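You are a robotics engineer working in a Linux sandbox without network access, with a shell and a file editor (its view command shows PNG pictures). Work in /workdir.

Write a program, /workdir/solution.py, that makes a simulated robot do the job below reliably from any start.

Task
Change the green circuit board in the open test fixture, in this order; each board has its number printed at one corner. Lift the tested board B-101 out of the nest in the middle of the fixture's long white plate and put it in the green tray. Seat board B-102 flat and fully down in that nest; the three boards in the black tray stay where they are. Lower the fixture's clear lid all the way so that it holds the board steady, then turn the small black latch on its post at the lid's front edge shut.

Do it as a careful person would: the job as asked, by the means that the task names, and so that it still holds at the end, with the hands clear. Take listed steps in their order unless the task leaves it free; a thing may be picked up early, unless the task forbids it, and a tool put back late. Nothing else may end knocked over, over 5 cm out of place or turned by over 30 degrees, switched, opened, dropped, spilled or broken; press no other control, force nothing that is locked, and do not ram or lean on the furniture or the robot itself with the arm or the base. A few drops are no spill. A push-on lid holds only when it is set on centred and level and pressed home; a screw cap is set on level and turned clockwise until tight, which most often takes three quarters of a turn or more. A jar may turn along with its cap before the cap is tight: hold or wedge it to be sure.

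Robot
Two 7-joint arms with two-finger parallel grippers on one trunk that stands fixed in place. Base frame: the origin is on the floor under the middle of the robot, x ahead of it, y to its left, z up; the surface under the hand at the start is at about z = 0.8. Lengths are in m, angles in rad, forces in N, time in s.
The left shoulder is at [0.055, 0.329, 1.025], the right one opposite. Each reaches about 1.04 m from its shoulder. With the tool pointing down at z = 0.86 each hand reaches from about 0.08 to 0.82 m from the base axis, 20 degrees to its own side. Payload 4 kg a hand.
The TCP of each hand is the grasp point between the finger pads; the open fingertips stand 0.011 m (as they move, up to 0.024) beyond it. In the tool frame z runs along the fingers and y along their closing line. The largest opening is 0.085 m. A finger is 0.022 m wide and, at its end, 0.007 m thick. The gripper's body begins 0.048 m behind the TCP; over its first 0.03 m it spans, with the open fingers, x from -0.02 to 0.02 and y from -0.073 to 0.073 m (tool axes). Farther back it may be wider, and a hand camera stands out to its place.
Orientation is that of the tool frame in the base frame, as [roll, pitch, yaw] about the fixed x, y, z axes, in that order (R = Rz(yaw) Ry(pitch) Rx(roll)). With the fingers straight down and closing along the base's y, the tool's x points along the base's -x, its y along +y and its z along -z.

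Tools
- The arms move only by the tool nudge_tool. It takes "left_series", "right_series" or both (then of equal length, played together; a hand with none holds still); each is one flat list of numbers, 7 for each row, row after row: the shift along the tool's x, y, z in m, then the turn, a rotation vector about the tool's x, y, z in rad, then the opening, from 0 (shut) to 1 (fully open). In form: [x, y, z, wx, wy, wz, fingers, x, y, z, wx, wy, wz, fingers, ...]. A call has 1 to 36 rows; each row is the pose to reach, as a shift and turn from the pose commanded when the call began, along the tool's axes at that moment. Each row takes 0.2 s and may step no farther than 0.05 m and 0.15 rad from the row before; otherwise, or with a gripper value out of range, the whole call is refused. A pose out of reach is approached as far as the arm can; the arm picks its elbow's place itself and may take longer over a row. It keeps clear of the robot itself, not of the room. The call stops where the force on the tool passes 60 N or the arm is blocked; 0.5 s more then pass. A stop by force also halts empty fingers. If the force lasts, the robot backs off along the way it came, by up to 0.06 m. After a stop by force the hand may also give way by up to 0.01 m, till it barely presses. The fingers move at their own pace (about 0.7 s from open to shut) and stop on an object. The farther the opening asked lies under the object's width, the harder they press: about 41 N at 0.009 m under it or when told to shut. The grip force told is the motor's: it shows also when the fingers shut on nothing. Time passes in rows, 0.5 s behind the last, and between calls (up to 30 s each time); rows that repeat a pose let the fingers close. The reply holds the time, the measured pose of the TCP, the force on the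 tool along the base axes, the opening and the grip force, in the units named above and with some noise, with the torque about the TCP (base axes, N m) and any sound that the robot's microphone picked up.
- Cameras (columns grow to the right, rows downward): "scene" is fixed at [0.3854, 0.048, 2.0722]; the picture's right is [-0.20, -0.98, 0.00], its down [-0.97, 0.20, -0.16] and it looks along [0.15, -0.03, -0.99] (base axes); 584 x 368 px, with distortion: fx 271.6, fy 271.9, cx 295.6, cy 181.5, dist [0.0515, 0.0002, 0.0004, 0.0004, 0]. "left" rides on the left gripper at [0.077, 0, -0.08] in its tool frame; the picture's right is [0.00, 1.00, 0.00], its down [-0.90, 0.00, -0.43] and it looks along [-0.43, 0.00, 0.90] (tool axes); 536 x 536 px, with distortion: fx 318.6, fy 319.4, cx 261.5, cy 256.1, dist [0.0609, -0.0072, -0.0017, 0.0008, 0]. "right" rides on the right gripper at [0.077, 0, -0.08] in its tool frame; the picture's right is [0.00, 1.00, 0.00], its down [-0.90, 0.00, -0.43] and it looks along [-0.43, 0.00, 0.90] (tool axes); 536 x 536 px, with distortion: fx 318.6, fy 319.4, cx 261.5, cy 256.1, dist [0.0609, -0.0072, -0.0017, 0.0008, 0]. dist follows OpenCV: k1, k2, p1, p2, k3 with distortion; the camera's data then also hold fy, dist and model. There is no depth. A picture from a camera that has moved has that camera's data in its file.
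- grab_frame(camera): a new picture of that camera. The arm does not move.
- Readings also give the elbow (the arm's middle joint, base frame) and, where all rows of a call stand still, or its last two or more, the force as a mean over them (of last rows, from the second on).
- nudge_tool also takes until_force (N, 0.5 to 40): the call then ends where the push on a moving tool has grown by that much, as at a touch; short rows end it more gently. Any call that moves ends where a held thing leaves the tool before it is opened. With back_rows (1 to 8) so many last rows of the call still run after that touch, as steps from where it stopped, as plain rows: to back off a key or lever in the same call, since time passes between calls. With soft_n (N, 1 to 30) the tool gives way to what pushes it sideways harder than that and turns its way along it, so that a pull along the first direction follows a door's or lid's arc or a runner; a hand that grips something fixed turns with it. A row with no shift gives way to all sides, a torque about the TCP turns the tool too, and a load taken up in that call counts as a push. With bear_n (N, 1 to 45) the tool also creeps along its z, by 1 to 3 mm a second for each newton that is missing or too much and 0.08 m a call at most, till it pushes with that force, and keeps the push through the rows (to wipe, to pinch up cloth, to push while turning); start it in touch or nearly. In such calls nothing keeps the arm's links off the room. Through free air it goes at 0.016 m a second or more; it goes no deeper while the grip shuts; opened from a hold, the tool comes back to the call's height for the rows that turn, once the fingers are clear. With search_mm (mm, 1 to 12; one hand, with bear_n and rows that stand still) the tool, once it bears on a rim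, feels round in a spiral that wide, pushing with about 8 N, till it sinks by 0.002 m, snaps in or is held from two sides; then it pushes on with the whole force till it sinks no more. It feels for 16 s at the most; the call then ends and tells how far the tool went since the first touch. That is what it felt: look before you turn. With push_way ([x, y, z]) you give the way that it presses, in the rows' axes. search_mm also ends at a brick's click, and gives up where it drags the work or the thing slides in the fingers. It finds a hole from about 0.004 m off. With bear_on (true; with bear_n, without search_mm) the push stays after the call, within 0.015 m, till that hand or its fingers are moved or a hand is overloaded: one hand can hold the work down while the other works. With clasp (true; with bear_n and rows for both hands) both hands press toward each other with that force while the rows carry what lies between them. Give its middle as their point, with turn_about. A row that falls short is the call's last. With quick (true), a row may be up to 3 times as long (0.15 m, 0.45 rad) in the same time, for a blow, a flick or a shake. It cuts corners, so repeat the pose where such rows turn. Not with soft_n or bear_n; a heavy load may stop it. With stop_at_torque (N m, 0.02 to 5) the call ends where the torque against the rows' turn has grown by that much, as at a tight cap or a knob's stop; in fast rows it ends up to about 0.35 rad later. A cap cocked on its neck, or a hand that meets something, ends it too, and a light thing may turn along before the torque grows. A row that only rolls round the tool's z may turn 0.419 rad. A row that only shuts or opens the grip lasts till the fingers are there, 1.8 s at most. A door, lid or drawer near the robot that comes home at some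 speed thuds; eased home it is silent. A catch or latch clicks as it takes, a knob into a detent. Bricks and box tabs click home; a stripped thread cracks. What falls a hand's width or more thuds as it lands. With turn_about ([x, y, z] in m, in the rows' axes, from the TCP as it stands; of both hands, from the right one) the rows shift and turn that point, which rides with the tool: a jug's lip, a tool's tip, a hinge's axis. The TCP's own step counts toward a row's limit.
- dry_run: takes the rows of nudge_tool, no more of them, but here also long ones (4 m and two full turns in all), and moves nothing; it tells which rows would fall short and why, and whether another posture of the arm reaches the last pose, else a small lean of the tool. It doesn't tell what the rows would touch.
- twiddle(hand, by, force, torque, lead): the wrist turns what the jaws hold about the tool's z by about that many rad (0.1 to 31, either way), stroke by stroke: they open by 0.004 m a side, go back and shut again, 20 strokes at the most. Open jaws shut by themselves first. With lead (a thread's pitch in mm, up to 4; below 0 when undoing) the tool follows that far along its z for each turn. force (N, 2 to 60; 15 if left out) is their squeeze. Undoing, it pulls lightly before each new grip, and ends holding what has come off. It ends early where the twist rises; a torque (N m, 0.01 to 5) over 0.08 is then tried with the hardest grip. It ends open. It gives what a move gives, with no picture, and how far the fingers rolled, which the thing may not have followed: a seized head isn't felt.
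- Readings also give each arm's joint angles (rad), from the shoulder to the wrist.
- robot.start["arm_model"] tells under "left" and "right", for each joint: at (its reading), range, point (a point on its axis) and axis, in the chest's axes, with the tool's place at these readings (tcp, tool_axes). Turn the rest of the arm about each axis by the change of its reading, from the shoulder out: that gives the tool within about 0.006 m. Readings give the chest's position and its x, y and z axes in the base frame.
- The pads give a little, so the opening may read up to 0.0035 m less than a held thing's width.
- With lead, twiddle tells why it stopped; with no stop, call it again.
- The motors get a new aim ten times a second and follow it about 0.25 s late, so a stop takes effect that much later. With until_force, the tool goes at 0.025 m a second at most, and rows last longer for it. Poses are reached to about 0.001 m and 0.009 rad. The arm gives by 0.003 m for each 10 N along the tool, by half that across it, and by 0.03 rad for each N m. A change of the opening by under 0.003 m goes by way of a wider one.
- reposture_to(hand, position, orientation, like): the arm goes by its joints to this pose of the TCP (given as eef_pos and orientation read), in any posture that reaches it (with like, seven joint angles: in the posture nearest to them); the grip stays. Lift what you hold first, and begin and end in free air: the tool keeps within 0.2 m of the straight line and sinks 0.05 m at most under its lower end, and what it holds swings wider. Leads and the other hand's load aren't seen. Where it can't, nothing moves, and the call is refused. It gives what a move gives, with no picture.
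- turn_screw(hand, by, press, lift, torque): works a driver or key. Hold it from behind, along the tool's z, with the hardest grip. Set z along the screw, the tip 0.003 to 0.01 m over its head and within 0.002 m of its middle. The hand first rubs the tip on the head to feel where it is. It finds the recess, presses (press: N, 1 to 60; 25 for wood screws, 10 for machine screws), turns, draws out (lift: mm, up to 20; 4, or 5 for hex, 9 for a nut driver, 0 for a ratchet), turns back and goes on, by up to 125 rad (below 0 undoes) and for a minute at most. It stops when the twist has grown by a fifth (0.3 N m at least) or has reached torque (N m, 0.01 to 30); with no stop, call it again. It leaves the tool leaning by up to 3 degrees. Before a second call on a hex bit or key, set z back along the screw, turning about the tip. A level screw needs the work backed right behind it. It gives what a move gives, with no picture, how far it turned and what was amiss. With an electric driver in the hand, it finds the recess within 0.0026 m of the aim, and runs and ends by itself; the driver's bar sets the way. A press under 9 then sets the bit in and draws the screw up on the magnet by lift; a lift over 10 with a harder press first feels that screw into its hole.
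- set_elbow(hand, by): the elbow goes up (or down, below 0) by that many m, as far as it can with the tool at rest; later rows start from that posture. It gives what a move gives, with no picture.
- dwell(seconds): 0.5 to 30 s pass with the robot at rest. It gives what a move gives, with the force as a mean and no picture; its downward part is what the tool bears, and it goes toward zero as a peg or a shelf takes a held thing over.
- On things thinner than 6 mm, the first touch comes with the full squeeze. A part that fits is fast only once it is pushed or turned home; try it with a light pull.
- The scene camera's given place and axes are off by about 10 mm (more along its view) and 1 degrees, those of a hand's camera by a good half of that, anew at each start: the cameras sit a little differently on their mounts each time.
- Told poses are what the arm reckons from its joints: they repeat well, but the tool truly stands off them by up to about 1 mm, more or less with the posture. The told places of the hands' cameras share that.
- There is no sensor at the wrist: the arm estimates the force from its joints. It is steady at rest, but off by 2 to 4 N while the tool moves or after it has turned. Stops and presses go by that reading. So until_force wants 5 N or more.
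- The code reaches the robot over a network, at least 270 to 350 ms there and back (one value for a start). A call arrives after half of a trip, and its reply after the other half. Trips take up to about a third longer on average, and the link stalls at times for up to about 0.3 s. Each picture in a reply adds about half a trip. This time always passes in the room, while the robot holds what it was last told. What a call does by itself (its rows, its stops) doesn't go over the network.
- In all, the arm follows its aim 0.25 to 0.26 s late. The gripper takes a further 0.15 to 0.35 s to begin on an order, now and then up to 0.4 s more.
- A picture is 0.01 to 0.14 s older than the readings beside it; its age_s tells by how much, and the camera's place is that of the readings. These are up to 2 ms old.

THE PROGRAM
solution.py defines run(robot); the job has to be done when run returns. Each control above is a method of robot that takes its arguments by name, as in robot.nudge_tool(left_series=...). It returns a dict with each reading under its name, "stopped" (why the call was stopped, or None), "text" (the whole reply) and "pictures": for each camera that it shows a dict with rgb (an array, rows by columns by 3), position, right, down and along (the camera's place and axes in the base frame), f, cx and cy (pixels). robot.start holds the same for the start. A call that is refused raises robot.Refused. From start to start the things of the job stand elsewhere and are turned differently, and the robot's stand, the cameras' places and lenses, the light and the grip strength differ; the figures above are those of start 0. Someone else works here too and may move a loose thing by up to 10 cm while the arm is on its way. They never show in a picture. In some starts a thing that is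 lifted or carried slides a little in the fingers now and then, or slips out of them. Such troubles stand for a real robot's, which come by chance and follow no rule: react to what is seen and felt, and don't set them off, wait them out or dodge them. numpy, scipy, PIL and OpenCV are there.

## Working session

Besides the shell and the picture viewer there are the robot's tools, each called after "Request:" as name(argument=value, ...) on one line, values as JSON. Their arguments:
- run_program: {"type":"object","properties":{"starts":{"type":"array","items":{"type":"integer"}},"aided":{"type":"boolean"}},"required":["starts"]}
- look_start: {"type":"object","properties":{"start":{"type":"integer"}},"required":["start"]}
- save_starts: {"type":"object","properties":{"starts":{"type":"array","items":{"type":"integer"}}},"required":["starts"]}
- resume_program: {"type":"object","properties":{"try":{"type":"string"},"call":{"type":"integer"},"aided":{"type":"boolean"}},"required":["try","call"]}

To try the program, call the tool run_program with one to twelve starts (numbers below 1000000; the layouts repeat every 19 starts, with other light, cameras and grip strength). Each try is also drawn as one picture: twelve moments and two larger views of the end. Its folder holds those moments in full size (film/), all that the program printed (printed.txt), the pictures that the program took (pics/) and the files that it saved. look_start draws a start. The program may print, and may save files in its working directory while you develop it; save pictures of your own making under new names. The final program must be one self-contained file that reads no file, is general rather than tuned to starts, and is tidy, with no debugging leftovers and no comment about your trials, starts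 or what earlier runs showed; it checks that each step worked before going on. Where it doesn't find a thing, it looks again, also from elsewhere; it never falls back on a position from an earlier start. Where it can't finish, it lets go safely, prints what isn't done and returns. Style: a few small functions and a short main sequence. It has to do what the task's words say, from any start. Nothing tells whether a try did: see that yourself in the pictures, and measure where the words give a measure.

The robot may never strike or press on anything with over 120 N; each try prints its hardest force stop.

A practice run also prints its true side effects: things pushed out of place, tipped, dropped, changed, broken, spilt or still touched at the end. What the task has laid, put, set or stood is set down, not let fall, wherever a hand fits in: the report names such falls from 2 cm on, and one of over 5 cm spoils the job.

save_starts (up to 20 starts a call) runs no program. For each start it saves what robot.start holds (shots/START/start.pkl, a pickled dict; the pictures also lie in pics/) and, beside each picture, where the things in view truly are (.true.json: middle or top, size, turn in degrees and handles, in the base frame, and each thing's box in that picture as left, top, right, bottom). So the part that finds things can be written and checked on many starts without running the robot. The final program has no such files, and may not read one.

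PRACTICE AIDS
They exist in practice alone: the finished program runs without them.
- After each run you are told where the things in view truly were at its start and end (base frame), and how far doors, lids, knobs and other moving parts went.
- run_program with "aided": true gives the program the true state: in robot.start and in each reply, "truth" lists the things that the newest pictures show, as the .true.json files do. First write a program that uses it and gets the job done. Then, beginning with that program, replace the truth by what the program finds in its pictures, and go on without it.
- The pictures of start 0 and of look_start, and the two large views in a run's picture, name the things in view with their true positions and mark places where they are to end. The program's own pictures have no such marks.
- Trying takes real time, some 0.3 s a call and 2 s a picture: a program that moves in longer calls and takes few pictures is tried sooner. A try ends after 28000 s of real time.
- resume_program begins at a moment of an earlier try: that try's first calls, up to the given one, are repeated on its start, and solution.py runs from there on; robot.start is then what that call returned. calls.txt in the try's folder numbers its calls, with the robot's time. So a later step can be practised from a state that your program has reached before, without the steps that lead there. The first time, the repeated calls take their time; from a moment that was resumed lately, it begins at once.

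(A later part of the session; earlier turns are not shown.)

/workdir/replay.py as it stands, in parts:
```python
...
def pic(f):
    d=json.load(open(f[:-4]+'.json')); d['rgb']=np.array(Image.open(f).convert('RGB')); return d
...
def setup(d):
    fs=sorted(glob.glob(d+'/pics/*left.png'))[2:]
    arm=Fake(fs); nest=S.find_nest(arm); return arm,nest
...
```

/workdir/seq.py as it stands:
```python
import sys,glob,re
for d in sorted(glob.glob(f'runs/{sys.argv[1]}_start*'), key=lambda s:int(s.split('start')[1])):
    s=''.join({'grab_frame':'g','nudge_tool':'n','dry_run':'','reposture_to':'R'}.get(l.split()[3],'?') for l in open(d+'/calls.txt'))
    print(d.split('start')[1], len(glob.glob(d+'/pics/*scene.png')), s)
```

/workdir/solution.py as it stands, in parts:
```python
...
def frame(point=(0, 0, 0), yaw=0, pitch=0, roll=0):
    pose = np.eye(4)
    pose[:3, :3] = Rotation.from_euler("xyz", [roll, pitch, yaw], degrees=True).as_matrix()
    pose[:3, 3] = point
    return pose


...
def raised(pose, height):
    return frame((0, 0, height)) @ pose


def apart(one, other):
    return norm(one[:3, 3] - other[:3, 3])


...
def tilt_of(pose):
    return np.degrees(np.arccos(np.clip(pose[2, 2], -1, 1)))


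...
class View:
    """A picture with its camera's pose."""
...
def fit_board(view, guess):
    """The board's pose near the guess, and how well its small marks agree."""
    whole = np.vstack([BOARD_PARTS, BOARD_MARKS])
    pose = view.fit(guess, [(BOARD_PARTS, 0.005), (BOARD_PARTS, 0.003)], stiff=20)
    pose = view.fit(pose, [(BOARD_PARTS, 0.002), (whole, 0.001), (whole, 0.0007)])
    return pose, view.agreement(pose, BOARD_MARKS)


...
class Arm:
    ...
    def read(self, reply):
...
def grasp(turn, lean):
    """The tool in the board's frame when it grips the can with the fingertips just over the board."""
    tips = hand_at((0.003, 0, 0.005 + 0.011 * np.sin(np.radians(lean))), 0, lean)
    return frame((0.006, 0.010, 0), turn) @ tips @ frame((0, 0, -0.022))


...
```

```bash
cd /workdir && cat > slips.py <<'EOF'
import sys,glob,numpy as np, solution as S
from numpy.linalg import inv
from replay import setup,pic
def story(d):
    arm,nest=setup(d)
    f0=sorted(glob.glob(d+'/pics/*left.png'))
    lens=inv(S.frame((0,0,0)))@np.eye(4); 
    lens=np.eye(4); lens[:3,3]=(0.077,0,-0.08); a=np.radians(25.5)
    lens[:3,:3]=np.column_stack([(0,1,0),(-np.cos(a),0,-np.sin(a)),(-np.sin(a),0,np.cos(a))])
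    out=[]
    for f in arm.files[:-4]:
        v=S.View(pic(f),arm.mount); tool=v.told@inv(lens); tag='.'
        best=(0.5,None)
        for turn in (0,180):
            for lean in (25,36,15,46):
                for up in (0,0.035):
                    g=S.raised(tool,-up)@inv(S.grasp(turn,lean))
                    if S.tilt_of(g)>25: continue
                    p,ag=S.fit_board(v,g)
                    if ag>best[0] and S.apart(p,g)<0.012: best=(ag,(up,p))
        if best[1]:
            up,p=best[1]; tag=('P' if up else 'h')+'%d'%round(1000*(p[2,3]-0.8))
        out.append(tag)
    return ' '.join(out)
for d in sys.argv[1:]: print(d.split('start')[1],story(d),flush=True)
EOF
(python slips.py runs/032_start* > /tmp/s1.txt &  python slips.py runs/033_start* > /tmp/s2.txt; wait); cat /tmp/s1.txt /tmp/s2.txt; python seq.py 033 | cut -c1-6,36-; cmp solution.py runs/033_start73/solution.py && cmp solution.py runs/032_start50/solution.py && echo same
```

```text
50 . . P101 h130 h50 h50 h15 h5 . . . . . P1 h31 h124 h111 h101 . .
51 . . P101 h132 h51 h51 h15 h6 . . . . . P1 h32 h125 h111 h102 . .
52 . . P99 h130 h49 h49 h49 h15 h4 . . . . . P0 h30 h125 h110 h104 h119 h109 h99 . .
53 . . P101 h131 h49 h49 h49 h15 h5 . . . . . . . . P1 h31 h125 h111 h101 . .
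54 . . P102 h132 h52 h52 h52 h15 h5 . . . . . P2 h33 h128 h113 h102 . .
55 . . P100 . . P103 h133 . . P99 h129 h52 h52 h52 h15 h4 . . . . . P0 h31 . . P0 h31 h126 h111 h100 . .
56 . . P101 h131 h53 h53 h53 h15 h5 . . . . . P1 h32 h128 h111 h101 . .
57 . . P100 h131 h50 h50 h50 h15 h5 . . . . . P1 h31 h128 h111 h101 . .
58 . . P103 h132 h50 h50 h50 h15 h6 . . . . . P2 h32 h127 h112 h102 . .
59 . . P101 h131 h48 h48 h48 h15 h5 . . . . . P2 h31 h125 h111 h106 h120 h111 h101 . .
60 . . P101 . . P101 h132 h49 h50 h50 h15 h5 . . . . . P1 h31 h123 . .
61 . . P101 h131 h50 h50 h50 h15 h5 . . . . . P1 h31 h127 h111 h101 . .
62 . . P100 h130 h50 h51 h51 h15 h4 . . . . . P0 h30 h121 h110 h101 . .
63 . . P101 h131 . . P103 h133 h45 h45 h15 h5 . . . . . P1 h31 h38 h11 h2 . . P1 h31 h122 h111 h101 . .
64 . . P101 h131 . . P92 h122 h49 h49 h49 h15 h5 . . . . . P1 h32 h37 h11 h1 . . P1 h31 h126 h111 h101 . .
65 . . P100 h131 . . P106 h135 h47 h50 h50 h15 h5 . . . . . P1 h30 . . P10 . . P9 h39 h125 h100 h101 . .
66 . . P100 h130 . . P13 h43 h50 h50 h49 h15 h4 . . . . . P0 . . P0 h31 h126 h110 h100 . .
67 . . P100 h130 h52 h52 h52 h15 h4 . . . . . P1 h31 h124 h111 h101 . .
68 . . P100 h130 h48 h51 h51 h15 h4 . . . . . P1 h30 h123 h110 h101 . .
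69 . . P100 h131 h49 h49 h49 h15 h4 . . . . . P1 h31 h119 h110 h100 . .
70 . . P101 h132 . . P26 h55 h47 h50 h50 . h5 . . . . . P1 h32 h126 h111 h101 . .
71 . . P101 h131 h52 h52 h52 h15 h5 . . . . . P1 h31 h125 h111 h101 . .
72 . . P101 h131 h47 h46 h46 h15 h5 . . . . . P1 h32 h122 h111 h101 . .
73 . . P102 h132 h51 h51 h51 h15 h6 . . . . . P2 h32 h130 h112 h102 . .
62 2 gnnnggnngnggnngnngnnngngngngnngngnnnnnngnnngnnngnngnnngngnRnngnnnnnnnnRngnRngnnnnnnnnnnRnRngn
63 4 gnnnggnngngngnnnnnggnnggnngnngnnngngngngngnnngnnnnnggnnngnnngnngnnnngnngngnnnngnngnngnnnngnnngngnRnngnnnnnnnnRngnRngnnnnnnnnnnRnRngn
64 4 gnnggnngngngnnnnnggnngnggnngnngnnngngngngnRngnngnnnnnnggnngngnngnnnngnngngnnnngnngnngnngnnngngnRnngnnnnnnnnRngnRngnnnnnnnnnRnRngn
65 3 gnggnngngngnnnnnggngnggnngnngnnngngngnRngnngnRnngnnnnnngnnngngngnnnnnngngngnnnngngngnngnnngngnRnngnnnnnnnnRngnRngnnnnnnnnnnnRnRngn
66 3 gnnnggnngngngnnnnggnngnggngnngnnngngngngnngngnnnnnnngnngngnnnngnnngnngnngnnngngnRnngnnnnnnnnRngnRngnnnnnnnnnRnRngn
67 2 gnnnggnngnggnnngnngnnnngnngngnngngngnnnnnngngnnngnngnnngngnRnngnnnnnnnnRngnRngnnnnnnnnnRnRngn
68 2 gnnnggnngnggnngnngnnnngnngngnngngngnnnnngngnngnngnnngngnRnngnnnnnnnnRngnRngnnnnnnnnnnnRnRngn
69 2 gnnnggngnggnngnngnnngngngngnngngnnnnngnngnngnngnnngngnRnngnnnnnnnnRngnRngnnnnnnnnnRnRngn
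70 3 gnggnngngngnnnnnnggngnggnngnnngnnngngngngnnngngnnnnnngnnngnngnngnnngngnRnngnnnnnnnnRngnRngnnnnnnnnnnnRnRngn
71 2 gnnnggnngnggnnngnngnnngngngngnnngngnnnnngnnngnngnngnnngngnRnngnnnnnnnnRngnRngnnnnnnnnnRnRngn
72 2 gnggnngnggnngnngnnngngngngnngngnnnnngnnngnnngnngnnngngnRnngnnnnnnnnRngnRngnnnnnnnnnRnRngn
73 2 gnggnngnggnnngnngnnngngngngnngngnnnnngnngnngnngnnngngnRnngnnnnnnnnRngnRngnnnnnnnnnnRnRngn
same
```

```bash
cd /workdir && wc -l solution.py && cmp solution.py final_032.py && echo same_as_final && for f in runs/032_*/solution.py runs/033_*/solution.py; do cmp -s solution.py "$f" && echo ok || echo "DIFF $f"; done | sort | uniq -c; python3 -c "import ast;ast.parse(open('solution.py').read());print('parses')"; grep -nE "open\(|truth|imread|pickle|np\.load" solution.py
```

```text
932 solution.py
same_as_final
     24 ok
parses
```

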